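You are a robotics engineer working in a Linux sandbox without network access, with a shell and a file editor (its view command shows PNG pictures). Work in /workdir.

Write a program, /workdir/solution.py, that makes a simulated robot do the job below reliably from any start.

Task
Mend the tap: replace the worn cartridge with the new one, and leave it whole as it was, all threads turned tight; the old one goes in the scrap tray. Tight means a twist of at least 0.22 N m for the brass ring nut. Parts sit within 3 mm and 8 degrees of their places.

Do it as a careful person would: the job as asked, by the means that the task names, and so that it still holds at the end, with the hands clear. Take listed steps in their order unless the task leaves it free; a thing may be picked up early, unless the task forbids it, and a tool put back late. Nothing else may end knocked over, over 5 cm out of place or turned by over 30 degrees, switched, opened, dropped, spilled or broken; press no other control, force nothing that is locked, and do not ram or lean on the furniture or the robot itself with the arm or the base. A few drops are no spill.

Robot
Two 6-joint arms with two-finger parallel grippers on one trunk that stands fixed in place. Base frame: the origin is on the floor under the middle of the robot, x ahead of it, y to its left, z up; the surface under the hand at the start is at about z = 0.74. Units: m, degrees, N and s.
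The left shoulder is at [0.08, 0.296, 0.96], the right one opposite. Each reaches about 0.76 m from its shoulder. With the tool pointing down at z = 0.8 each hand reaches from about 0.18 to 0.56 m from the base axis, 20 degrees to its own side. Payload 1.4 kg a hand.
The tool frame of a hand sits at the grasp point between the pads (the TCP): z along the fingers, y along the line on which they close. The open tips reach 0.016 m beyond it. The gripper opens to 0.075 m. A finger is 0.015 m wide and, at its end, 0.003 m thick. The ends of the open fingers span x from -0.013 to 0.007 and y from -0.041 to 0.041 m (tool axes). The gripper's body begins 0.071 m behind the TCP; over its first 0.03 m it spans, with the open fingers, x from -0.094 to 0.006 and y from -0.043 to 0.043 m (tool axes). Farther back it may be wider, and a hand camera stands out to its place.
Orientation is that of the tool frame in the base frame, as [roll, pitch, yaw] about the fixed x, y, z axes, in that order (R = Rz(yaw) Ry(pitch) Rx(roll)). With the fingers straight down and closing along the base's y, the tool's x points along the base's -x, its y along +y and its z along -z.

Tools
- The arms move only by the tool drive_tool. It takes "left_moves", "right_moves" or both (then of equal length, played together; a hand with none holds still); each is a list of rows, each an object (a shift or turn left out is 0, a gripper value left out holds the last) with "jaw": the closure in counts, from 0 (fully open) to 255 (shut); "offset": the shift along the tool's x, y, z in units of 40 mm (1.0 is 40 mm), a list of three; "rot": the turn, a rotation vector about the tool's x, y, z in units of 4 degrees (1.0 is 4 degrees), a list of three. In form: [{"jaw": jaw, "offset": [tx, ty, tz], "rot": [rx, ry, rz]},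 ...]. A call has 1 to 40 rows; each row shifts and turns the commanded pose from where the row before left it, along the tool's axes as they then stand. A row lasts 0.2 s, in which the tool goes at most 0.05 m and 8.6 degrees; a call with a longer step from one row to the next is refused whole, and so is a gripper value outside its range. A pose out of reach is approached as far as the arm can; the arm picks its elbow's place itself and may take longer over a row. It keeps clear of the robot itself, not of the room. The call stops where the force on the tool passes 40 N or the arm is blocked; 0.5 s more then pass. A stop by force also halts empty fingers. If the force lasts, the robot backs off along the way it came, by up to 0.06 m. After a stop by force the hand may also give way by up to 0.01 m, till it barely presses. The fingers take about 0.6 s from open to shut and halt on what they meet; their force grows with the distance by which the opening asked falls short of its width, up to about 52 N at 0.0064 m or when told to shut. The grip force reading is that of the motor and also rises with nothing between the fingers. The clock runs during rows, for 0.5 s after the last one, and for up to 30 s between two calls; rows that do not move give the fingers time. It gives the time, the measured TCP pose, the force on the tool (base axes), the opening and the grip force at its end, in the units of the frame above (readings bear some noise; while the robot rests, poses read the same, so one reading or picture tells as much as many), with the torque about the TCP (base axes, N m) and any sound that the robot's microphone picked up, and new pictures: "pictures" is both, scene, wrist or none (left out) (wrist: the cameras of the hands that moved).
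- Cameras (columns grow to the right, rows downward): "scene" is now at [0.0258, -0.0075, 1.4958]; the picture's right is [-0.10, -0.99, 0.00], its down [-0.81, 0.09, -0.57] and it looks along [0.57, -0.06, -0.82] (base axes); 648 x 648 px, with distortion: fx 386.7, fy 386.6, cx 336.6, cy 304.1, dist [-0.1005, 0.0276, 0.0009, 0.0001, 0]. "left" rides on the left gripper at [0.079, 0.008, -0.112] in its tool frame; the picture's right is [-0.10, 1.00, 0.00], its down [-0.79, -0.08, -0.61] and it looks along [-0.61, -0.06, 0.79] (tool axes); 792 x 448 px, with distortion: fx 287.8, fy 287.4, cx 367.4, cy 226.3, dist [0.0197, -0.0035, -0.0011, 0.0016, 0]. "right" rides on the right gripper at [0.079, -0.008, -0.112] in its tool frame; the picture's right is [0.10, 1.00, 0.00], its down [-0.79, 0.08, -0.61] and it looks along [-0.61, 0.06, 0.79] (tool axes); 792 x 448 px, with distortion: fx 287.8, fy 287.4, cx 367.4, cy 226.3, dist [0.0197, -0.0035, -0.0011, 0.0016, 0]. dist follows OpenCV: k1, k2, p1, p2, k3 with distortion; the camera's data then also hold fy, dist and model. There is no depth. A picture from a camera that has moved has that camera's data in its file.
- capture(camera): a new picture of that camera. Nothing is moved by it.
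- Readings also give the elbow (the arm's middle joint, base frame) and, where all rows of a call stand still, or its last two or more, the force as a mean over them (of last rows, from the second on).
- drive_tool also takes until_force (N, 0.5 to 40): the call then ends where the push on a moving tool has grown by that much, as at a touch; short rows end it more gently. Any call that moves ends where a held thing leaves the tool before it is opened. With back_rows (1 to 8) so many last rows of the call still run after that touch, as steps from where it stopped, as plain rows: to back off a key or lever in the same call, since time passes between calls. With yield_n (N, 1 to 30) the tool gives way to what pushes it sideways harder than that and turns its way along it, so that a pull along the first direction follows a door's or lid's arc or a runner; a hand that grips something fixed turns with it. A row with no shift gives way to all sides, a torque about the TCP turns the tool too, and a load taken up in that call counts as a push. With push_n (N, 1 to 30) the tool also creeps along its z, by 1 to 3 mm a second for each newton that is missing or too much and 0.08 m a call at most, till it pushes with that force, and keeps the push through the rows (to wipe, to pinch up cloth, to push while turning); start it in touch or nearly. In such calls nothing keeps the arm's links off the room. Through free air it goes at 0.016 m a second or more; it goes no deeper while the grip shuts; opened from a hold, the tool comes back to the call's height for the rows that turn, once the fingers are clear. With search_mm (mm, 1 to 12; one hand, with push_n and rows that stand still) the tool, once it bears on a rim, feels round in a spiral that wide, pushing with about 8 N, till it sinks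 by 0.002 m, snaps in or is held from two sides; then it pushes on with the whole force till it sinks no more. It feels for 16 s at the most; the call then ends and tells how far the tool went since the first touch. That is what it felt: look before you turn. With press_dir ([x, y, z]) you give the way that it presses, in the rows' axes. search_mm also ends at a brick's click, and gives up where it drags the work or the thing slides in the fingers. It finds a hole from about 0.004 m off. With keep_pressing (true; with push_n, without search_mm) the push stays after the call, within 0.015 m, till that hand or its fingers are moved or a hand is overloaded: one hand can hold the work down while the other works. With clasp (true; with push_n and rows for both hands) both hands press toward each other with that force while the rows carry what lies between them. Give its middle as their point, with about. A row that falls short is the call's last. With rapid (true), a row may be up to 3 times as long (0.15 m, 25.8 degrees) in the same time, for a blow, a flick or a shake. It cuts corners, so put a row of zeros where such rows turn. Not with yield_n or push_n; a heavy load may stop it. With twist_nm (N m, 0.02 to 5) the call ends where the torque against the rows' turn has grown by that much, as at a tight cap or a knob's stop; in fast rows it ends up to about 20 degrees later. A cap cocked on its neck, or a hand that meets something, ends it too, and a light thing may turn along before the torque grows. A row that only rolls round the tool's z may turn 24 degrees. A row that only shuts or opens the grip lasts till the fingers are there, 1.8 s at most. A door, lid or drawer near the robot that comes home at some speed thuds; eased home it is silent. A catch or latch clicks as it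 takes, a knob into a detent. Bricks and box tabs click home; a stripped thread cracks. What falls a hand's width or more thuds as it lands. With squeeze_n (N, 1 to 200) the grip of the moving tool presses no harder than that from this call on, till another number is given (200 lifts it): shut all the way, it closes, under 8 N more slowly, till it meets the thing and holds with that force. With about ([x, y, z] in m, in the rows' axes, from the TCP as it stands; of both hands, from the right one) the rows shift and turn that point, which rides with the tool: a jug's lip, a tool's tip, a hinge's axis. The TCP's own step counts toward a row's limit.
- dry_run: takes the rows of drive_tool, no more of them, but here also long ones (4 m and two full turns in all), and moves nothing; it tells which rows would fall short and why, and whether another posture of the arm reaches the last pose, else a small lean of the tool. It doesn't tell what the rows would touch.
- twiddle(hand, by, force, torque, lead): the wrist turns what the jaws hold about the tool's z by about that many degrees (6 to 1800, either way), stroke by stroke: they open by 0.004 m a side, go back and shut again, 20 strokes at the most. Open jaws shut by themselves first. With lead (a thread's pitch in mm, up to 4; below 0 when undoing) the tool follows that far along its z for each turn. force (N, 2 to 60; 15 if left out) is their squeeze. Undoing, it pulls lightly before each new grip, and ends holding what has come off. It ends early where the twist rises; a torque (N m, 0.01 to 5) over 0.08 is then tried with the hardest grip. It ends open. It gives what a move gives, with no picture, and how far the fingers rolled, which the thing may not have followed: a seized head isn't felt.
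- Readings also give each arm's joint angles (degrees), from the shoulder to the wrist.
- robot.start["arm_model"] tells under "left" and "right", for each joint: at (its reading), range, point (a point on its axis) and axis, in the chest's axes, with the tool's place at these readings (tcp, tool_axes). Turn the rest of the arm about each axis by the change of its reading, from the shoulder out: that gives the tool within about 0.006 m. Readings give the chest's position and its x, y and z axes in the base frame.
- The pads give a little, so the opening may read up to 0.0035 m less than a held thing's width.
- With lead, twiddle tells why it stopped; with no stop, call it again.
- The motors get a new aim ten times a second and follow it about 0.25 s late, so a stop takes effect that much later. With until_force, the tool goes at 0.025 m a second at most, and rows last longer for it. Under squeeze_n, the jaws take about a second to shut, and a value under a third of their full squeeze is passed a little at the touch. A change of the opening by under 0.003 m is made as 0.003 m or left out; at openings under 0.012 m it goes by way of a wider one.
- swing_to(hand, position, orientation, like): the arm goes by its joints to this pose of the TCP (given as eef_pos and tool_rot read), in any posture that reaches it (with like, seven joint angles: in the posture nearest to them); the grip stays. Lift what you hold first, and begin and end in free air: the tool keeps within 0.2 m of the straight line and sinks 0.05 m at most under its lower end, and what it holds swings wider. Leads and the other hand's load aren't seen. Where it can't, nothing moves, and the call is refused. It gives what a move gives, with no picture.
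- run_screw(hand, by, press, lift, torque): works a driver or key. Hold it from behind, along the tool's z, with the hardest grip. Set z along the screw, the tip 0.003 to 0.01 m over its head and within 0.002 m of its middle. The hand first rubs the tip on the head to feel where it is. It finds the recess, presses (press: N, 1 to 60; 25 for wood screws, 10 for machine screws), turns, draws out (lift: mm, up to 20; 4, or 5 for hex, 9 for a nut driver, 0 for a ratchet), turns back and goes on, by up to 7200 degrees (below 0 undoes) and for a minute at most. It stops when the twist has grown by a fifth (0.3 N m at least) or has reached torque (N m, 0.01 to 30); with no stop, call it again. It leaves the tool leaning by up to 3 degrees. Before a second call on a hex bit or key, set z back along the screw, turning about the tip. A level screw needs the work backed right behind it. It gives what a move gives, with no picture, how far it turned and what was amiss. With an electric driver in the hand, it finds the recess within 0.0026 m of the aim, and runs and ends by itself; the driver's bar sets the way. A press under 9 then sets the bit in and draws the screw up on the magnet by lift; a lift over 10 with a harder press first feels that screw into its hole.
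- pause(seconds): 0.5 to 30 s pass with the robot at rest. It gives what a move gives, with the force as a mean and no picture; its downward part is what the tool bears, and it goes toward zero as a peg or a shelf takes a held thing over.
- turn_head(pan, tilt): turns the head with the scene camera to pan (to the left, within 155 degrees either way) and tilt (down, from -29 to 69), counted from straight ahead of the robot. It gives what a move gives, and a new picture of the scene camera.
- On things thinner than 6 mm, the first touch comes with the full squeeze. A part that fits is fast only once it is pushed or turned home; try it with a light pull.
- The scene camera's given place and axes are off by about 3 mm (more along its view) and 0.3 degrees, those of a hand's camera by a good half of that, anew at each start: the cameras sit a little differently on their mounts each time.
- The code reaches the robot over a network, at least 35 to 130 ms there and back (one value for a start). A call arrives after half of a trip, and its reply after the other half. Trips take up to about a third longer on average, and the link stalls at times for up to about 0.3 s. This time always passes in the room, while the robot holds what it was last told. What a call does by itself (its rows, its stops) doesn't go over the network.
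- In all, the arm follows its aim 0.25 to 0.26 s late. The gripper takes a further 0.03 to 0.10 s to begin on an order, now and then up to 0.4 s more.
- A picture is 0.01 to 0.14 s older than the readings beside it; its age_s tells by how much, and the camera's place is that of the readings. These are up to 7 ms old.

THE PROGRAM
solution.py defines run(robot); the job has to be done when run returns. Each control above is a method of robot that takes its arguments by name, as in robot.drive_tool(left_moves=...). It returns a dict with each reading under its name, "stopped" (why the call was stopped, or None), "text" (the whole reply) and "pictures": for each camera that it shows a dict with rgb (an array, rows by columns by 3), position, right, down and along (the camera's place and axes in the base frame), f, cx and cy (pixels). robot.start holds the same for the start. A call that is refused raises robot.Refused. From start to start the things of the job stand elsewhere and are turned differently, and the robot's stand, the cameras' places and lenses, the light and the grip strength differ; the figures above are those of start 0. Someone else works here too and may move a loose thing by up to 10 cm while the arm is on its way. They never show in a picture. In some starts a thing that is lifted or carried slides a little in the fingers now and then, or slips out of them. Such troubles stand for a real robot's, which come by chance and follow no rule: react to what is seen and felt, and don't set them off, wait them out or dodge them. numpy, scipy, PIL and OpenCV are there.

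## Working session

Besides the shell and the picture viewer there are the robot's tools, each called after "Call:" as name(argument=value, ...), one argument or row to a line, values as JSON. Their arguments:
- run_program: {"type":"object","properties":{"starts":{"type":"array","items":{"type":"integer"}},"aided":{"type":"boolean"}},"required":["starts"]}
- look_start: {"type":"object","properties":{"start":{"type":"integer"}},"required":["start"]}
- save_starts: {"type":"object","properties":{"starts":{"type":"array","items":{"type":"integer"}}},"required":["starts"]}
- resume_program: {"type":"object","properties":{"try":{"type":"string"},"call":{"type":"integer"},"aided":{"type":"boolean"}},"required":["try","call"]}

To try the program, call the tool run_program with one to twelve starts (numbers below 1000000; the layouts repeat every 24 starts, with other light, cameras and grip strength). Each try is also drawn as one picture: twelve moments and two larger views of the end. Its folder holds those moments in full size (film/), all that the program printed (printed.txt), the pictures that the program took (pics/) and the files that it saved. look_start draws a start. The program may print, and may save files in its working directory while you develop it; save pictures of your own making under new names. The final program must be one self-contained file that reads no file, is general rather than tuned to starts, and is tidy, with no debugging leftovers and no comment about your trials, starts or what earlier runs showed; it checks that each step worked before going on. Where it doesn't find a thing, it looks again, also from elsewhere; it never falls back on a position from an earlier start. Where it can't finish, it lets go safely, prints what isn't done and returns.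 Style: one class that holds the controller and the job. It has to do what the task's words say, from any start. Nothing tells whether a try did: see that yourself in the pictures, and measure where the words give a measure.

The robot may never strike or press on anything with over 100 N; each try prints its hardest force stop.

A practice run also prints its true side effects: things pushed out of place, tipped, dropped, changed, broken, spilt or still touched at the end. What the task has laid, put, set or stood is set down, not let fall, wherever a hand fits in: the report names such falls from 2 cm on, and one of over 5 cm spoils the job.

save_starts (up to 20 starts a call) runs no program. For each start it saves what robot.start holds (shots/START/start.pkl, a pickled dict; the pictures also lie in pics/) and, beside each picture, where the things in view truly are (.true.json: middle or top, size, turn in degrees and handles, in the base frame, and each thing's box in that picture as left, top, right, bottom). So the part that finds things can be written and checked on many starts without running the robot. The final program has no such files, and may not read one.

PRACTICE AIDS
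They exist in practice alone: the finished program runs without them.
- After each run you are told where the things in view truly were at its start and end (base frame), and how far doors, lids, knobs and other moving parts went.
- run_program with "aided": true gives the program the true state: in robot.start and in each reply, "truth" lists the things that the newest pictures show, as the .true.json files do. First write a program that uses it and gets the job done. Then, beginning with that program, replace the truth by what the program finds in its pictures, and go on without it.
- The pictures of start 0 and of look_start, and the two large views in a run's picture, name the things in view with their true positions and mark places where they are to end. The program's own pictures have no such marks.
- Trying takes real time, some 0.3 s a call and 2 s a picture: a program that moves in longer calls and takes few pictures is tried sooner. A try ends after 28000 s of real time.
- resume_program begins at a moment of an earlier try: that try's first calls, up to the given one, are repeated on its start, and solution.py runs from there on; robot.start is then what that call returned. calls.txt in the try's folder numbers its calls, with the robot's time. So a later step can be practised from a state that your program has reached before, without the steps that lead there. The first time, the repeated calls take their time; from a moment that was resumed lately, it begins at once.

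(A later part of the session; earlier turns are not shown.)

```bash
cd /workdir; cat src/a_geom.py src/b_shapes.py src/c_vision.py
```

```text
"""Mend a mixer tap: strip it, scrap the worn cartridge, fit the new one and rebuild it.

Lengths are metres and angles degrees, in the robot's base frame, unless a name says otherwise.
A pose is a position and a rotation matrix. A part's own frame sits in the middle of its foot,
with z up and x along its lever arm or key; the tap's frame has x along the spout.
"""
from types import SimpleNamespace as Record

import cv2
import numpy as np
from scipy import ndimage
from scipy.spatial.transform import Rotation

X, Y, Z = 0, 1, 2
UP = np.array([0.0, 0.0, 1.0])
MM = 1e-3
TABLE = 0.74


# ---------------------------------------------------------------- geometry

def spin(axis, degrees):
    """Rotation matrices about a coordinate axis."""
    angle = np.radians(degrees)
    i, j = (axis + 1) % 3, (axis + 2) % 3
    R = np.zeros(np.shape(angle) + (3, 3))
    R[..., axis, axis] = 1
    R[..., i, i] = R[..., j, j] = np.cos(angle)
    R[..., j, i] = np.sin(angle)
    R[..., i, j] = -np.sin(angle)
    return R


def apply(R, v):
    return (R @ np.asarray(v, float)[..., None])[..., 0]


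def to_vector(R):
    return np.degrees(Rotation.from_matrix(R).as_rotvec())


def to_matrix(vector):
    return Rotation.from_rotvec(np.radians(vector)).as_matrix()


def length(v):
    return np.linalg.norm(v, axis=-1)


def unit(v):
    return v / np.maximum(length(v), 1e-12)[..., None]


def wrap(degrees):
    return (degrees + 180) % 360 - 180


def bearing(v):
    return np.degrees(np.arctan2(v[..., Y], v[..., X]))


def pointing(heading, tilt=0.0):
    """Tool axes with the camera behind the heading and the fingers tilted forward along it."""
    return spin(Z, heading) @ spin(Y, 180 - np.asarray(tilt, float))


def tilt_of(R):
    return -np.degrees(np.arcsin(R[..., Z, X]))


def nudged(p, R, x):
    """A pose shifted by x[:3] and turned about its own origin by the rotation vector x[3:]."""
    return p + x[:3], to_matrix(x[3:]) @ R


def difference(p, R, p0, R0):
    return np.r_[p - p0, to_vector(R @ R0.T)]


# ---------------------------------------------------------------- the arms
# Joints: swing, shoulder, elbow bend, wrist pitch, wrist side, roll; alike for both arms.

LINKS = np.array([0.264, 0.2522, 0.074])
SHOULDER_OFFSET = 0.02
TCP_FROM_WRIST = np.array([0.044, 0.0, 0.1663])
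JOINT_LOW = np.array([-140.0, -85.0, 20.0, -70.0, -84.0, -116.0])
JOINT_HIGH = np.array([140.0, 114.0, 150.0, 97.0, 84.0, 116.0])
FRICTION = np.array([0.48, 0.85, 0.3, 0.38, 0.45, 0.4])     # how far a joint trails its aim
BACKLASH = np.array([0.18, 0, 0, 0, 0, 0])                  # how far a link trails its motor
STIFFNESS = np.array([75.0, 80.0, 80.0, 10.0, 10.0, 10.0])  # N m per radian


def forward(base, q):
    pitch = np.radians(np.cumsum(q[..., 1:4], axis=-1))
    out, up = SHOULDER_OFFSET + np.sin(pitch) @ LINKS, np.cos(pitch) @ LINKS
    swing = spin(Z, q[..., 0])
    R = swing @ spin(Y, q[..., 1:4].sum(-1)) @ spin(X, q[..., 4]) @ spin(Z, q[..., 5])
    return base + apply(swing, np.stack([out, 0 * out, up], -1)) + apply(R, TCP_FROM_WRIST), R


def inverse(base, p, R):
    """Joints for tool poses, elbow up; the elbow comes out straight where a pose is too far."""
    wrist = p - apply(R, TCP_FROM_WRIST) - base
    swing = bearing(wrist)
    M = spin(Z, -swing) @ R
    pitch = np.arctan2(M[..., 0, 2], M[..., 2, 2]) % (2 * np.pi)
    side = -np.arcsin(np.clip(M[..., 1, 2], -1, 1))
    roll = np.arctan2(M[..., 1, 0], M[..., 1, 1])
    upper, fore, last = LINKS
    out = length(wrist[..., :2]) - SHOULDER_OFFSET - last * np.sin(pitch)
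    up = wrist[..., Z] - last * np.cos(pitch)
    elbow = np.arccos(np.clip((out ** 2 + up ** 2 - upper ** 2 - fore ** 2) / (2 * upper * fore), -1, 1))
    shoulder = np.arctan2(out, up) - np.arctan2(fore * np.sin(elbow), upper + fore * np.cos(elbow))
    return np.degrees(np.stack([np.radians(swing), shoulder, elbow, pitch - shoulder - elbow, side, roll], -1))


def slack(q):
    """Degrees left to the nearest joint limit."""
    return np.minimum(q - JOINT_LOW, JOINT_HIGH - q).min(-1)


# ---------------------------------------------------------------- the things (written in mm)
# A shape is a list of convex solids. The outline of a solid is looked for between its own tone
# and the one around it; it is hidden by other solids of the same layer or a higher one.
# Chrome sides mirror the table, so of chrome parts only the grey top is modelled.

def drum(radius, *heights):
    angles = np.radians(np.arange(0, 360, 7.5))
    return np.array([(radius * np.cos(a), radius * np.sin(a), z) for z in heights for a in angles])


def block(xs, ys, zs):
    return np.array([(x, y, z) for x in xs for y in ys for z in zs], float)


def solid(points, tone=None, around=None, layer=0, skirt=0, faces=None):
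    return Record(points=points * MM, tone=tone, around=around or f"not {tone}", layer=layer,
                  skirt=skirt * MM, faces=faces)


def thing(name, shape, radius, waist, bulk, period=0, keyed=False, **sizes):
    """A thing's model. waist: the height of its middle as it shows; period: the turn after which
    it looks the same (0 if round); bulk: rounded boxes (x, half length, half width, radius, top).
    Parts also have: seat, the height of their foot on the tap; rim, that at which they stall if
    offered off-centre; clear, that at which they are free of the tap; grip, the height of the pads
    over their foot; width, between the fingers; and, for pressing on them with the fingertips,
    crown, the height of their top, and hole, the opening that straddles its middle.
    The tap and the tray have a floor, the height at which other things stand on or in them.
    """
    return Record(name=name, shape=shape, radius=radius * MM, waist=waist * MM, bulk=np.array(bulk) * MM,
                  period=period, keyed=keyed, lying=False, stances=[{}], p=None, yaw=0.0, where="table", guesses=[],
                  **{k: v * MM for k, v in sizes.items()})


def with_stances(part):
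    """Give a round part a second stance, for after a fall: on its side, with its top toward x."""
    height, middle = part.width / 2, part.bulk[:, 4].max() / 2
    shape = [solid(((body.points - part.waist * UP) @ spin(Y, 90).T + height * UP) / MM, body.tone, layer=body.layer)
             for body in part.shape if not body.faces]
    lying = dict(shape=shape, waist=height, grip=height - 2 * MM, period=360, keyed=False, lying=True,
                 bulk=np.array([(middle - part.waist, middle, height, 0, 2 * height)]))
    part.stances = [{key: getattr(part, key) for key in lying}, lying]
    return part


def covers(item, points):
    """Whether places lie over the tap's plate, or in the tray."""
    return (abs((points - item.p) @ spin(Z, item.yaw))[..., :2] < item.bulk[0, 1:3]).all(-1)


def boxes(item):
    """The corners of the rounded boxes that a thing fills, in its own frame."""
    ring = drum(1, 0)[3::6]
    return [np.concatenate([(x, 0, z) + np.sign(ring) * (half_length, half_width, 0) + radius * ring for z in (0, top)])
            for x, half_length, half_width, radius, top in item.bulk]


def tap_model():
    plate = solid(block((-74.7, 74.7), (-64.7, 64.7), (18,)), "plate", "table", skirt=18)
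    bolt = np.r_[drum(8, 18, 19.5), drum(5.4, 24)]
    bolts = [solid(bolt + (x, y, 0), "grey", "plate", layer=1) for x in (-60, 60) for y in (-50, 50)]
    body = solid(drum(28, 18, 85), layer=2)
    bulk = [(0, 75, 65, 0, 24), (0, 0, 0, 27, 85)]
    return thing("tap", [plate, *bolts, body], 70, 18, bulk, period=180, floor=18)


def tray_model():
    shape = [solid(np.r_[block((-63, 63), (-48, 48), (0,)), block((-65, 65), (-50, 50), (30,))], "red")]
    return thing("scrap tray", shape, 57, 15, [(0, 65, 50, 0, 30)], period=180, floor=4)


def lever_model():
    handle = np.r_[block((6,), (-7.5, 7.5), (18,)), block((85,), (-7.5, 7.5), (31,))]
    shape = [solid(drum(20.3, 20), "grey"), solid(handle, "grey")]
    return thing("lever", shape, 20, 20, [(0, 0, 0, 21, 26), (45, 34, 0, 8, 33)], period=360,
                 seat=114, rim=129, clear=139, grip=12, width=41, crown=26, hole=8)


def dome_model():
    shape = [solid(drum(26, 30), "grey"), solid(drum(13.5, 34.2), "not grey", "grey", layer=1)]
    return thing("dome", shape, 26, 31, [(0, 0, 0, 27, 34)],
                 seat=75, rim=103, clear=139, grip=12, width=52.5, crown=34, hole=31)


def nut_model():
    return thing("ring nut", [solid(np.r_[drum(23.1, 0.5, 24.5), drum(21, 27)], "brass")], 24, 15, [(0, 0, 0, 24, 27)],
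                 seat=76, rim=98, clear=139, grip=12, width=46)


def cartridge_model(name, colour, keyed):
    shape = [solid(drum(17.5, 0, 32.6), colour), solid(drum(12, 32.6, 46), colour)]
    if keyed:
        shape += [solid(block((-4.5, 4.5), (-4.5, 4.5), (46, 66)), "grey", layer=1),
                  solid(block((17.2, 19.5), (-4, 4), (10, 31.5)), f"not {colour}", colour, layer=1, faces=(1, 0, 0))]
    return with_stances(thing(name, shape, 19, 22, [(0, 0, 0, 19, 46), (0, 0, 0, 7, 66)], 360 * keyed, keyed,
                              seat=65, rim=85, clear=93, grip=32.5, width=34, crown=46, hole=15))


SPOUT = np.array([(28, 0, 50), (150, 0, 80), (168, 0, 74), (172, 0, 56)]) * MM      # along its axis
SPOUT_RADIUS = 11 * MM
KEY_SLOT = -90                                              # bearing of the key's slot from the spout
THREAD_PITCH = 1.5 * MM
THREAD_LENGTH = 1080                                        # degrees from the nut's seat till it is free
OVER_TAP = 168 * MM                                         # height at which the empty hand clears the tap
OPEN = 75 * MM
PAD = np.array([1.5, 0, 8]) * MM                            # the middle of the pads, in the tool frame
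FINGERTIPS = np.array([1.5, 0, 16]) * MM


def grip_place(part, foot, R):
    """Where the TCP is when the pads hold a part that stands at a place."""
    return foot + part.grip * UP - R @ PAD


def hand_solids(opening):
    """The fingers' ends and roots and the gripper's body, as points in the tool frame."""
    half = opening / 2 / MM
    sections = [block((front, back), (half, half + thick), (z,)) for z, front, back, thick in (
        (16, -3, 6, 3.5), (0, -15, 8, 7), (-17, -30, 10, 11), (-28, -47, 10, 15), (-36, -62, 10, 19),
        (-42, -78, 10, 23), (-47, -94, 10, 26), (-71, -94, 10, 26))]
    fingers = [np.concatenate(piece) * [1, side, 1] for piece in (sections[:4], sections[3:]) for side in (1, -1)]
    return [points * MM for points in (*fingers, block((-94, -40, 12), (-48, 0, 48), (-67, -97)))]


def tubes(chain, radius):
    """Hulls round the stretches between these points."""
    ball = np.r_[drum(1, -0.45, 0.45), drum(0.5, -1, 1)] * radius
    return [np.r_[a + ball, b + ball] for a, b in zip(chain, chain[1:])]


def arm_solids(base, q):
    """Generous hulls round an arm's upper arm, forearm and hand."""
    pitch = np.radians(np.cumsum(q[1:3]))
    links = np.c_[np.sin(pitch), [0, 0], np.cos(pitch)] * LINKS[:2, None] @ spin(Z, q[0]).T
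    return tubes([base - 0.05 * UP, *(base + np.cumsum(links, axis=0)), forward(base, q)[0]], 0.07)


WRIST = np.r_[block((45, 100), (-25, 25), (-100,)), block((-100, 10), (-50, 50), (-200,))] * MM


# ---------------------------------------------------------------- pictures
# Colours are told apart by log(R/G) and log(B/G), counted from those of the table top.

TONES = {
    "table": lambda red, blue: np.hypot(red, blue) < 0.12,
    "grey": lambda red, blue: np.hypot(red - 0.18, (blue - 0.22) / 1.45) < 0.125,
    "pale": lambda red, blue: (red > 0.08) & (blue - red < 0.55),
    "plate": lambda red, blue: (abs(red - 0.24) < 0.14) & (abs(blue + 0.16) < 0.25),
    "brown": lambda red, blue: np.hypot(red - 0.45, blue + 0.22) < 0.24,
    "brass": lambda red, blue: (blue < -0.35) & (abs(red - 0.45) < 0.35),
    "blue": lambda red, blue: blue - red > 0.55,
    "red": lambda red, blue: red > 0.8,
}
PROBE = 2.5         # pixels from an edge at which the tones on its two sides are read
SPACING = 5.0       # pixels between the points of an outline


def make_view(picture, p=None, R=None):
    """A picture prepared for measuring, seen from the given camera pose or its own."""
    if p is None:
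        p, R = camera_of(picture)
    rgb = picture["rgb"].astype(np.float32)
    soft = np.log(cv2.GaussianBlur(rgb, (0, 0), 0.8) + 4)
    red, blue = soft[..., 0] - soft[..., 1], soft[..., 2] - soft[..., 1]
    green = np.where(soft[..., 1] > np.log(40), -np.maximum(red, blue), -1)
    table = green >= 0.6 * max(np.percentile(green, 93), 0) if green.max() > 0 else green == green.max()
    return Record(p=p, R=R, rgb=rgb, red=red - np.median(red[table]), blue=blue - np.median(blue[table]),
                  focal=np.array([picture["f"], picture.get("fy", picture["f"])]),
                  centre=np.array([picture["cx"], picture["cy"]]), dist=picture.get("dist", [0] * 5),
                  open=np.ones(rgb.shape[:2], np.uint8), floor=0.0, tones={})


def camera_of(picture):
    axes = np.array([picture["right"], picture["down"], picture["along"]], float).T
    return np.array(picture["position"], float), Rotation.from_matrix(axes).as_matrix()


def tone(view, name):
    """Where a tone shows (or, with "not", any other), as a map of ones and zeros."""
    if name not in view.tones:
        found = TONES[name.split()[-1]](view.red, view.blue)
        view.tones[name] = ((found != name.startswith("not")) * view.open).astype(np.float32)
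    return view.tones[name]


def flatten(view, points):
    local = (points - view.p) @ view.R
    return local[..., :2] / np.maximum(local[..., 2:], 0.01)


def project(view, points):
    x, y = np.moveaxis(np.clip(flatten(view, points), -2.5, 2.5), -1, 0)
    k1, k2, p1, p2, k3 = view.dist
    r2 = np.minimum(x * x + y * y, 3.0)
    gain = 1 + r2 * (k1 + r2 * (k2 + r2 * k3))
    bent = [x * gain + 2 * p1 * x * y + p2 * (r2 + 2 * x * x), y * gain + p1 * (r2 + 2 * y * y) + 2 * p2 * x * y]
    return np.stack(bent, -1) * view.focal + view.centre


def sample(image, pixels):
    """Image values at sub-pixel places; zero outside the picture."""
    rows = np.asarray(pixels, np.float32).reshape(len(pixels), -1, 2)
    return cv2.remap(image, rows, None, cv2.INTER_LINEAR).reshape(np.shape(pixels)[:-1] + image.shape[2:])


def blank(view, points, margin=3):
    """Leave out the part of a view that a convex thing covers."""
    hull = cv2.convexHull(np.rint(project(view, points)).astype(np.int32))
    cv2.fillConvexPoly(view.open, hull, 0)
    cv2.polylines(view.open, [hull], True, 0, 2 * margin)
    view.tones.clear()


def outline(view, shape, p, R):
    """For each solid of a shape at a pose: the visible points of its outline and their normals."""
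    hulls = []
    for body in shape:
        points = p + body.points @ R.T
        if body.faces is None or unit((view.p - p)[:2]) @ (R @ body.faces)[:2] > 0.1:
            flat = flatten(view, points).astype(np.float32)
            order = cv2.convexHull(flat, returnPoints=False)[:, 0]
            hulls.append((body, points[order], flat[order]))
    pieces = []
    for body, corners, flat in hulls:
        if body.tone is None or len(corners) < 3:
            continue
        ring = np.r_[corners, corners[:1]]
        run = np.r_[0, np.cumsum(length(np.diff(np.r_[flat, flat[:1]], axis=0)))] * view.focal[0]
        count = int(np.clip(run[-1] / SPACING, 12, 120))
        at = (np.arange(count) + 0.5) * run[-1] / count
        points, ahead, behind = (np.stack([np.interp(at + d, run, c) for c in ring.T], -1) for d in (0, 1, -1))
        pixels = project(view, points)
        normals = unit(project(view, ahead) - project(view, behind))[:, ::-1] * [1, -1]
        seen = (sample(view.open, pixels) > 0) & (points[:, Z] > view.floor)
        for other, _, cover in hulls:
            if other is not body and other.layer >= body.layer:
                sides = unit(np.roll(cover, -1, 0) - cover)[:, ::-1] * [1, -1]
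                outside = (flatten(view, points) @ sides.T - (cover * sides).sum(1)).max(1)
                seen &= outside * view.focal[0] > 1
        if seen.any():
            skirt = np.maximum(((project(view, points - body.skirt * UP) - pixels) * normals).sum(1), 0)
            pieces.append(Record(body=body, points=points[seen], pixels=pixels[seen], normals=normals[seen],
                                 skirt=skirt[seen]))
    return pieces


def agreement(view, piece, pixels, probe=PROBE):
    """How well the tones on both sides of an outline's points fit, were they at these pixels."""
    inside = pixels - probe * piece.normals[:, None]
    outside = pixels + (probe + piece.skirt)[:, None, None] * piece.normals[:, None]
    return sample(tone(view, piece.body.tone), inside) * sample(tone(view, piece.body.around), outside)


def find_edges(view, piece, reach):
    """For an outline's points: how far out along the normal the edge lies, and whether there is one."""
    steps = np.arange(-reach - 1.5, reach + 1.6, 0.5)
    line = piece.pixels[:, None] + steps[:, None] * piece.normals[:, None]
    along = piece.normals[:, None, ::-1] * [1, -1]
    profile = sum(sample(view.rgb, line + k * along) for k in (-1, 0, 1)) / 3
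    slope = ndimage.convolve1d(length(profile[:, 2:] - profile[:, :-2]), [0.25, 0.5, 0.25], axis=1)
    steps, line = steps[2:-2], line[:, 2:-2]
    before, here, after = slope[:, :-2], slope[:, 1:-1], slope[:, 2:]
    peaks = (here >= before) & (here >= after) & (here > 2.5) & (agreement(view, piece, line) > 0.5)
    best = np.argmax(peaks * np.sqrt(here) * np.exp(-0.5 * (steps / reach) ** 2), axis=1)
    before, here, after, found = (a[np.arange(len(best)), best] for a in (before, here, after, peaks))
    return steps[best] + 0.25 * (before - after) / np.minimum(before - 2 * here + after, -1e-6), found


def fit(view, shape, p, R, spread, start=np.zeros(6), reaches=(6, 4, 3, 2)):
    """Fit a shape's outline to a view, given the covariance of its pose about (p, R).

    Returns the change of pose, its covariance, the number of points that lie on an edge and
    their share of all visible ones.
    """
    x, doubt, hits, prior = start, spread, np.zeros(1), np.linalg.inv(spread)
    for reach in reaches:
        origin, axes = nudged(p, R, x)
        pieces = outline(view, shape, origin, axes)
        if not pieces:
            break
        points, pixels, normals = (np.concatenate([getattr(piece, key) for piece in pieces])
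                                   for key in ("points", "pixels", "normals"))
        offsets, found = map(np.concatenate, zip(*(find_edges(view, piece, reach) for piece in pieces)))
        pull = np.stack([((project(view, points + 1e-5 * e) - pixels) * normals).sum(1) / 1e-5
                         for e in np.eye(3)], -1)
        slopes = np.c_[pull, np.radians(np.cross(points - origin, pull))]
        step = np.zeros(6)
        for tolerance in (reach, reach / 2, reach / 3):
            weights = found / (1 + ((offsets - slopes @ step) / tolerance) ** 2) / (0.4 * reach) ** 2
            doubt = np.linalg.inv(prior + slopes.T @ (slopes * weights[:, None]))
            step = doubt @ (slopes.T @ (offsets * weights) - prior @ x)
        x, hits = x + step, found & (abs(offsets - slopes @ step) < 1.2)
    return Record(x=x, doubt=doubt, hits=int(hits.sum()), share=hits.mean())


def match(view, shape, p, R, yaws, reach):
    """The pose near (p, R), turned by one of these yaws and shifted by up to so many pixels, that suits best."""
    step = max(1.5, reach / 15)
    span = np.arange(-reach, reach + 0.1, step)
    slopes = (project(view, p + 1e-4 * np.eye(3)[:2]) - project(view, p)) / 1e-4
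    shifts = np.stack(np.meshgrid(span, span), -1).reshape(-1, 2) @ np.linalg.pinv(slopes) @ np.eye(3)[:2]
    best, pose = -np.inf, (p, R)
    for yaw in yaws:
        axes = spin(Z, yaw) @ R
        pieces = outline(view, shape, p, axes)
        if pieces:
            scores = sum((agreement(view, piece, project(view, piece.points[:, None] + shifts), max(PROBE, step))
                          - 0.3).sum(0) for piece in pieces)
            scores += ndimage.uniform_filter(scores.reshape(len(span), -1), 3, mode="nearest").ravel()
            if scores.max() > best:
                best, pose = scores.max(), (p + shifts[scores.argmax()], axes)
    return pose


def find_key(view, p, R=np.eye(3)):
    """The bearing, in the axes R, of the pale key on the blue cartridge at p; None if it doesn't show."""
    bearings = bearing((view.p - p) @ R) + np.arange(-60, 61, 2)
    side = apply(spin(Z, bearings)[:, None], block((17.5,), (0,), range(13, 26, 3)) * MM)
    pale, blue = (sample(tone(view, name), project(view, p + side @ R.T)).mean(1) for name in ("pale", "blue"))
    apart = abs(bearings[:, None] - bearings)
    key, flanks = apart < 13, (apart > 19) & (apart < 41)
    scores = (key @ pale / key.sum(1)) * (flanks @ blue / flanks.sum(1))
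    return bearings[scores > scores.max() - 0.03].mean() if scores.max() > 0.35 else None


def table_grid(centre, radius, step):
    span = np.arange(-radius, radius + step / 2, step)
    return np.stack(np.broadcast_arrays(centre[X] + span[:, None], centre[Y] + span, TABLE), -1)


def patches(view, item, near, radius, bases=(), count=4):
    """Places near a point, on the table or on these bases, where a patch of a thing's tone and size shows."""
    grid = table_grid(near, radius + 3 * item.radius, item.radius / 6)
    for base in bases:
        grid[covers(base, grid), Z] = TABLE + base.floor
    shown = sample(tone(view, item.shape[0].tone), project(view, grid + item.waist * UP))
    strength = cv2.GaussianBlur(shown, (0, 0), 3.5) - cv2.GaussianBlur(shown, (0, 0), 9)
    peaks = (strength == ndimage.maximum_filter(strength, 9)) & (strength > 0.05)
    peaks &= length((grid - near)[..., :2]) < radius + item.radius
    return grid[peaks][np.argsort(-strength[peaks])[:count]]


def reaches_for(pixels):
    """Narrowing search widths for edges that may lie so many pixels off at first."""
    return np.geomspace(np.clip(pixels, 3, 14), 2, 4 if pixels < 8 else 6)


def model_error(view, item, p):
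    """Covariance of the pose error that a slightly wrong size or outline of a model causes."""
    waist = item.waist * UP
    small = item.radius < 0.04
    columns = [np.r_[(p + waist - view.p) * (0.01 if small else 0.002), 0, 0, 0]]
    columns += [np.r_[np.radians(np.cross(waist, axis)), axis] * (2.0 if small else 0.1) for axis in np.eye(3)[:2]]
    return np.transpose(columns) @ columns
```

```bash
cd /workdir; cat src/d_control.py
```

```text
# ---------------------------------------------------------------- the robot and its job
# What is estimated of each arm: joint offsets, their drifting part, a shift of the whole arm,
# and the camera's error on its mount (shift, turn).
OFFSETS, DRIFT, SHIFT, MOUNT = slice(0, 6), slice(6, 12), slice(12, 15), slice(15, 21)
ERROR_SPREAD = np.r_[0.8, 0.8, 0.8, 4.5, 1.5, 3.5, 0.1, 0.15, 0.2, 0.3, 0.3, 0.3,
                     [20 * MM] * 3, [1.5 * MM] * 3, [0.4] * 3]
HOME = np.array([95.0, 0.0, 85.0, 85.0, 0.0, 0.0])      # swung out to the arm's own side
HEADINGS = np.arange(-180, 180, 10.0)[:, None]          # grips are chosen on this grid
TILTS = np.arange(-15, 51, 5.0)
HOVER = 75 * MM                                         # above a grip: for looking and carrying
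WORKSPACE = np.array([0.1, 0, TABLE]), 0.75             # middle and radius of what the hands reach
CELL = 5 * MM                                           # of the map of the table
IMPOSSIBLE = 10.0                                       # the cost of a grip that can't be made
OFFERS = [(0, 0, 0), (0, 0, 0), (1.5, 0, 4), (-1.5, 0, -4), (0, 2, 0), (0, -2, 0),
          (3, 0, 8), (-3, 0, -8)]                       # mm ahead, mm aside and twist of each try at a fit
PATIENCE = 6                                            # setbacks in one step before giving up
TIGHT = 0.45                                            # N m as read, which includes the wrist's friction


class TapMender:
    """Drives the two arms by what their cameras see, and mends the tap.

    A step that did not work raises RuntimeError and is tried again from the state it left.
    """

    def __init__(self, robot):
        self.robot = robot
        self.arms = [self.new_arm("left", 1), self.new_arm("right", -1)]
        self.main = None
        self.tap, self.tray = tap_model(), tray_model()
        self.lever, self.dome, self.nut = lever_model(), dome_model(), nut_model()
        self.worn = cartridge_model("worn cartridge", "brown", keyed=False)
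        self.new = cartridge_model("new cartridge", "blue", keyed=True)
        self.parts = [self.lever, self.dome, self.nut, self.worn, self.new]
        self.platform = thing("robot's platform", [], 0, 0, [(0, 120, 430, 0, 130)])
        self.platform.p = np.array([0.047, 0, TABLE])
        self.clutter = None
        self.spots = np.zeros((0, 3))
        self.nut_undone = 0.0
        self.key_missed = []
        self.shunned = 0

    # ------------------------------------------------------------ an arm's state

    def new_arm(self, name, side):
        start = self.robot.start
        arm = Record(name=name, side=side, base=np.array(start["chest position"]) + [0.06, 0.3 * side, 0],
                     errors=np.zeros(len(ERROR_SPREAD)), doubt=np.diag(ERROR_SPREAD ** 2),
                     q=None, part=None, hold=None, taken=None, calibrated=False, heard="")
        self.read(arm, start)
        arm.aim = arm.motor
        p, R = forward(arm.base, arm.motor)
        place, axes = camera_of(start["pictures"][name])
        arm.mount = R.T @ (place - p), R.T @ axes
        return arm

    def read(self, arm, reply):
        R = Rotation.from_euler("xyz", reply[f"{arm.name}_tool_rot"], degrees=True).as_matrix()
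        self.track(arm, np.array(reply[f"{arm.name}_eef_pos"]), R)
        arm.opening = reply[f"{arm.name}_width"]
        arm.wrench = np.r_[reply[f"{arm.name}_ft_force"], reply[f"{arm.name}_wrist_torque"]]
        arm.stopped = reply["stopped"]
        arm.heard += "".join(line for line in reply["text"].splitlines() if line.startswith("heard"))

    @staticmethod
    def track(arm, p, R):
        """Take in the pose that the motors read; what was learnt of the drift fades as they move."""
        arm.motor = inverse(arm.base, p, R)
        before = arm.motor if arm.q is None else arm.q
        arm.q = np.clip(before, arm.motor - BACKLASH, arm.motor + BACKLASH)
        kept = np.ones(len(arm.errors))
        kept[DRIFT] = np.exp(-0.02 - length(arm.q - before) / 60)
        arm.errors = arm.errors * kept
        arm.doubt = arm.doubt * np.outer(kept, kept) + np.diag((1 - kept ** 2) * ERROR_SPREAD ** 2)

    @staticmethod
    def tool(arm, q=None, errors=None):
        """Where the tool truly is, as far as the arm's errors are known."""
        q = arm.q if q is None else q
        errors = arm.errors if errors is None else errors
        return forward(arm.base + errors[SHIFT], q + errors[OFFSETS] + errors[DRIFT])

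    @staticmethod
    def joints(arm, p, R):
        return inverse(arm.base + arm.errors[SHIFT], p, R) - arm.errors[OFFSETS] - arm.errors[DRIFT]

    def reach(self, arm, p, R):
        """Joints for a pose; where it is out of reach, the tool leans outward as little as will do."""
        leans = np.arange(0, 40, 0.25)[:, None] * unit(np.cross(p - arm.base, UP))
        options = self.joints(arm, p, to_matrix(leans) @ R)
        return np.clip(options[np.argmax(np.minimum(slack(options), 0))], JOINT_LOW, JOINT_HIGH)

    def camera(self, arm, errors=None):
        errors = arm.errors if errors is None else errors
        p, R = self.tool(arm, errors=errors)
        place, axes = nudged(*arm.mount, errors[MOUNT])
        return p + R @ place, R @ axes

    def held_pose(self, arm):
        p, R = self.tool(arm)
        return p + R @ arm.hold[0], R @ arm.hold[1]

    @staticmethod
    def jacobian(arm):
        """The tool's shift (m) and turn (rad) per radian of each joint."""
        p, R = forward(arm.base, arm.motor)
        columns = [difference(*forward(arm.base, arm.motor + 0.01 * e), p, R) / 0.01 for e in np.eye(6)]
        return np.transpose(columns) * np.repeat([np.degrees(1), 1], 3)[:, None]

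    # ------------------------------------------------------------ moving

    def send(self, arm, aims, opening=None, rest=0, **options):
        """Set the fingers, if an opening is given, then lead the arm's aim through these joints."""
        rows = [] if opening is None else [{"jaw": int(round(255 * (1 - min(opening / OPEN, 1))))}]
        for aim in aims:
            step = difference(*forward(arm.base, aim), *forward(arm.base, arm.aim))
            count = int(max(length(step[:3]) / 0.047, length(step[3:]) / 8.3)) + 1
            p, R = forward(arm.base, np.linspace(arm.aim, aim, count + 1))
            rows += [{"offset": (R[i].T @ (p[i + 1] - p[i]) / 0.04).tolist(),
                      "rot": (to_vector(R[i].T @ R[i + 1]) / 4).tolist()} for i in range(count)]
            arm.aim = aim
        rows += [{}] * rest
        for first in range(0, len(rows), 40):
            self.read(arm, self.robot.drive_tool(**{f"{arm.name}_moves": rows[first:first + 40]}, **options))
            if arm.stopped:
                arm.aim = arm.motor
                break
        if arm.part and arm.opening < arm.part.width - 8 * MM:
            self.lose(arm)

    def follow(self, arm, path, free=True, load=0.0, **options):
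        """Run through joint positions, one a row, aiming ahead of each by the joints' friction.

        After a move in free air the lead is known to equal the friction, which corrects the
        account that is kept of the aim.
        """
        start, lead, aims = arm.q, arm.aim - arm.q, []
        spring = self.spring(arm, load)
        if load:
            lead = np.clip(lead - spring, -FRICTION, FRICTION)
        for before, q in zip([start, *path], path):
            way = np.sign(q - before)
            grown = way * np.minimum(way * (lead + 4 * (q - before)), FRICTION)
            lead = np.where(way * lead < FRICTION, np.where(way == 0, lead, grown), lead)
            aims.append(q + lead + spring)
        self.send(arm, aims, **options)
        if free and not arm.stopped:
            way = np.sign(arm.q - start)
            last = np.sign(path[-1] - [start, *path][len(path) // 2])
            sliding = (abs(arm.q - start) > 0.35) & (last == way) & (way * lead > 0.99 * FRICTION)
            lead = arm.aim - arm.q
            arm.aim = arm.q + np.clip(lead - 0.6 * sliding * (lead - way * FRICTION), -1.15 * FRICTION, 1.15 * FRICTION)

    def paced(self, arm, path, stride, turn):
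        """A fine joint path resampled into rows of at most this length and turn, eased at both ends."""
        p, R = forward(arm.base, path)
        cost = np.maximum(length(np.diff(p, axis=0)) / stride, length(to_vector(R[1:] @ R[:-1].transpose(0, 2, 1))) / turn)
        run = np.r_[0, np.cumsum(cost + 1e-9)]
        u = np.linspace(0, 1, int(np.ceil(1.15 * run[-1])) + 1)[1:]
        at = run[-1] * (u - 0.15 * np.sin(2 * np.pi * u) / (2 * np.pi))
        return np.stack([np.interp(at, run, joint) for joint in path.T], -1)

    def glide(self, arm, p, R, stride=0.02, **options):
        """Move the tool along a straight line."""
        p0, R0 = self.tool(arm)
        step = difference(p, R, p0, R0)
        count = int(max(length(step[:3]) / 0.01, length(step[3:]) / 4)) + 1
        path = [arm.q] + [self.reach(arm, *nudged(p0, R0, u * step)) for u in np.arange(1, count + 1) / count]
        self.follow(arm, self.paced(arm, np.array(path), stride, 6), **options)

    def settle(self, arm, p, R, tolerance=1 * MM, tries=5):
        """Bring the tool to a pose and creep up on it; tells whether it got there."""
        for _ in range(tries):
            error = difference(*self.tool(arm), *self.tool(arm, self.reach(arm, p, R)))
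            if length(error * [1, 1, 0.5, 0, 0, 0]) < tolerance and length(error[3:]) < tolerance / MM:
                return True
            self.glide(arm, p, R)
        return False

    def travel(self, arm, goal, opening=None):
        """Go to joint positions through free air, arching over whatever is in the way."""
        u = np.linspace(0, 1, 41)[:, None]
        direct = arm.q + (goal - arm.q) * (3 * u ** 2 - 2 * u ** 3)
        arches = np.array([0, 3, 6, 10, 15, 22, 30])
        paths = direct - arches[:, None, None] * np.sin(np.pi * u) * np.eye(6)[1]
        room = self.clearance(self.hand_points(arm, arm.opening), *self.tool(arm, paths))
        path = paths[np.argmax(np.minimum(room, 0.04).mean(1) - 2e-5 * arches)]
        self.follow(arm, self.paced(arm, path, 0.04, 7.8), opening=opening, rest=1)
        if arm.stopped:
            raise RuntimeError(f"the {arm.name} arm was stopped on its way")

    def rise(self, arm, height):
        """Lift the tool straight up to a height above the table."""
        p, R = self.tool(arm)
        if p[Z] < TABLE + height:
            self.glide(arm, np.r_[p[:2], TABLE + height], R)

    def go_home(self, arm):
        home = HOME * [arm.side, 1, 1, 1, 1, 1]
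        if length(arm.q - home) > 5:
            self.travel(arm, home)

    def spring(self, arm, newtons):
        """By how much the joints' aim has to lead for the tool to bear down (or pull up) with a force.

        A pull is aimed straight up, so that the hand doesn't jump sideways as the part comes free.
        """
        J = self.jacobian(arm)[:3]
        force = np.linalg.solve(J / STIFFNESS @ J.T, UP) if newtons < 0 else UP
        return -np.degrees(J.T @ force / STIFFNESS) * newtons / force[Z]

    def push(self, arm, newtons):
        aim = np.clip(arm.motor + self.spring(arm, newtons), JOINT_LOW - 1, JOINT_HIGH + 1)
        self.send(arm, np.linspace(arm.aim, aim, 3)[1:], rest=1)

    def relax(self, arm):
        self.send(arm, [arm.q + np.clip(arm.aim - arm.q, -FRICTION / 2, FRICTION / 2)])

    def sink(self, arm, p, R, step=3 * MM):
        """Lower the tool in steps to a pose beneath it; tells whether it got there unhindered."""
        stalls = 0
        while stalls < 3:
            height = self.tool(arm)[0][Z]
            if height < p[Z] + 1 * MM:
                return True
            self.follow(arm, [self.reach(arm, np.r_[p[:2], height - step], R)], free=False)
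            stalled = height - self.tool(arm)[0][Z] < 0.3 * step
            stalls = stalls + 1 + (arm.wrench[Z] > 5.5) if stalled else 0
        return False

    # ------------------------------------------------------------ room to move in

    def things(self):
        return [item for item in (self.tap, self.tray, self.platform, *self.parts)
                if item.p is not None and item.where != "hand"]

    def distance(self, points, spare=None):
        """How far points are from the nearest thing, counting the room beneath it as taken.

        Things that stand at the spared place don't count.
        """
        room = np.full(points.shape[:-1], 1.0)
        if self.clutter:
            x, y, z = np.moveaxis(points - self.clutter.corner, -1, 0)
            cell = tuple(np.clip(np.rint([x / CELL, y / CELL]), 0, len(self.clutter.top) - 1).astype(int))
            room = np.maximum(self.clutter.aside[cell] - CELL, z - self.clutter.top[cell])
        for item in self.things():
            x, y, z = np.moveaxis((points - item.p) @ spin(Z, item.yaw), -1, 0)
            if item is self.tap:
                along = np.clip(x, *SPOUT[[0, -1], X])
                over = np.maximum(z - np.interp(along, SPOUT[:-1, X], SPOUT[:-1, Z]), 0)
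                room = np.minimum(room, np.sqrt((x - along) ** 2 + y ** 2 + over ** 2) - SPOUT_RADIUS)
            if spare is None or length((item.p - spare)[:2]) > 0.01:
                for middle, half_length, half_width, radius, top in item.bulk:
                    aside = np.hypot(np.maximum(abs(x - middle) - half_length, 0), np.maximum(abs(y) - half_width, 0))
                    room = np.minimum(room, np.maximum(aside - radius, z - top))
        return room

    def clearance(self, points, p, R, spare=None):
        """For each tool pose, how near these points of the hand come to a thing or the table."""
        world = np.asarray(p)[..., None, :] + points @ np.swapaxes(R, -1, -2)
        return np.minimum(self.distance(world, spare), world[..., Z] - TABLE + 0.015).min(-1)

    @staticmethod
    def hand_points(arm, opening):
        points = [*hand_solids(opening), WRIST]
        if arm.part:
            points += [arm.hold[0] + box @ arm.hold[1].T for box in boxes(arm.part)]
        return np.concatenate(points)

    @staticmethod
    def gape(part):
        """The opening with which the fingers come to a part and leave it."""
        return min(part.width + 24 * MM, OPEN)

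    def pose_costs(self, arm, part, p, R, spare, lift=0.03):
        """How awkward it is to take or leave a part with the tool at each of these poses, and to lift from there."""
        low, high = self.joints(arm, p, R), self.joints(arm, p + lift * UP, R)
        margin = np.minimum(slack(low), slack(high))
        bend = np.minimum(low, high)[..., 2]
        room = self.clearance(self.hand_points(arm, self.gape(part)), p, R, spare)
        return (0.02 * abs(tilt_of(R) - 5) + 0.002 * abs(low[..., 5]) + 0.03 * np.maximum(30 - bend, 0)
                + 0.1 * np.maximum(6 - margin, 0) + 100 * np.maximum(0.02 - room, 0)
                + IMPOSSIBLE * ((margin < 0) | (room < 3 * MM)))

    def grip_costs(self, arm, part, foot, lift=0.03, spare=None):
        """The cost of holding a part at a place, for every heading and tilt."""
        R = pointing(HEADINGS, TILTS)
        return self.pose_costs(arm, part, grip_place(part, foot, R), R, foot if spare is None else spare, lift)

    def pick_costs(self, arm, part):
        """The same for a part where it is; one that lies is taken only across its axis."""
        askew = abs(np.sin(np.radians(HEADINGS - part.yaw))) > 0.1
        return self.grip_costs(arm, part, part.p) + IMPOSSIBLE * part.lying * askew

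    @staticmethod
    def cheapest(costs):
        i, j = np.unravel_index(np.argmin(costs), costs.shape)
        return HEADINGS[i, 0], TILTS[j]
```

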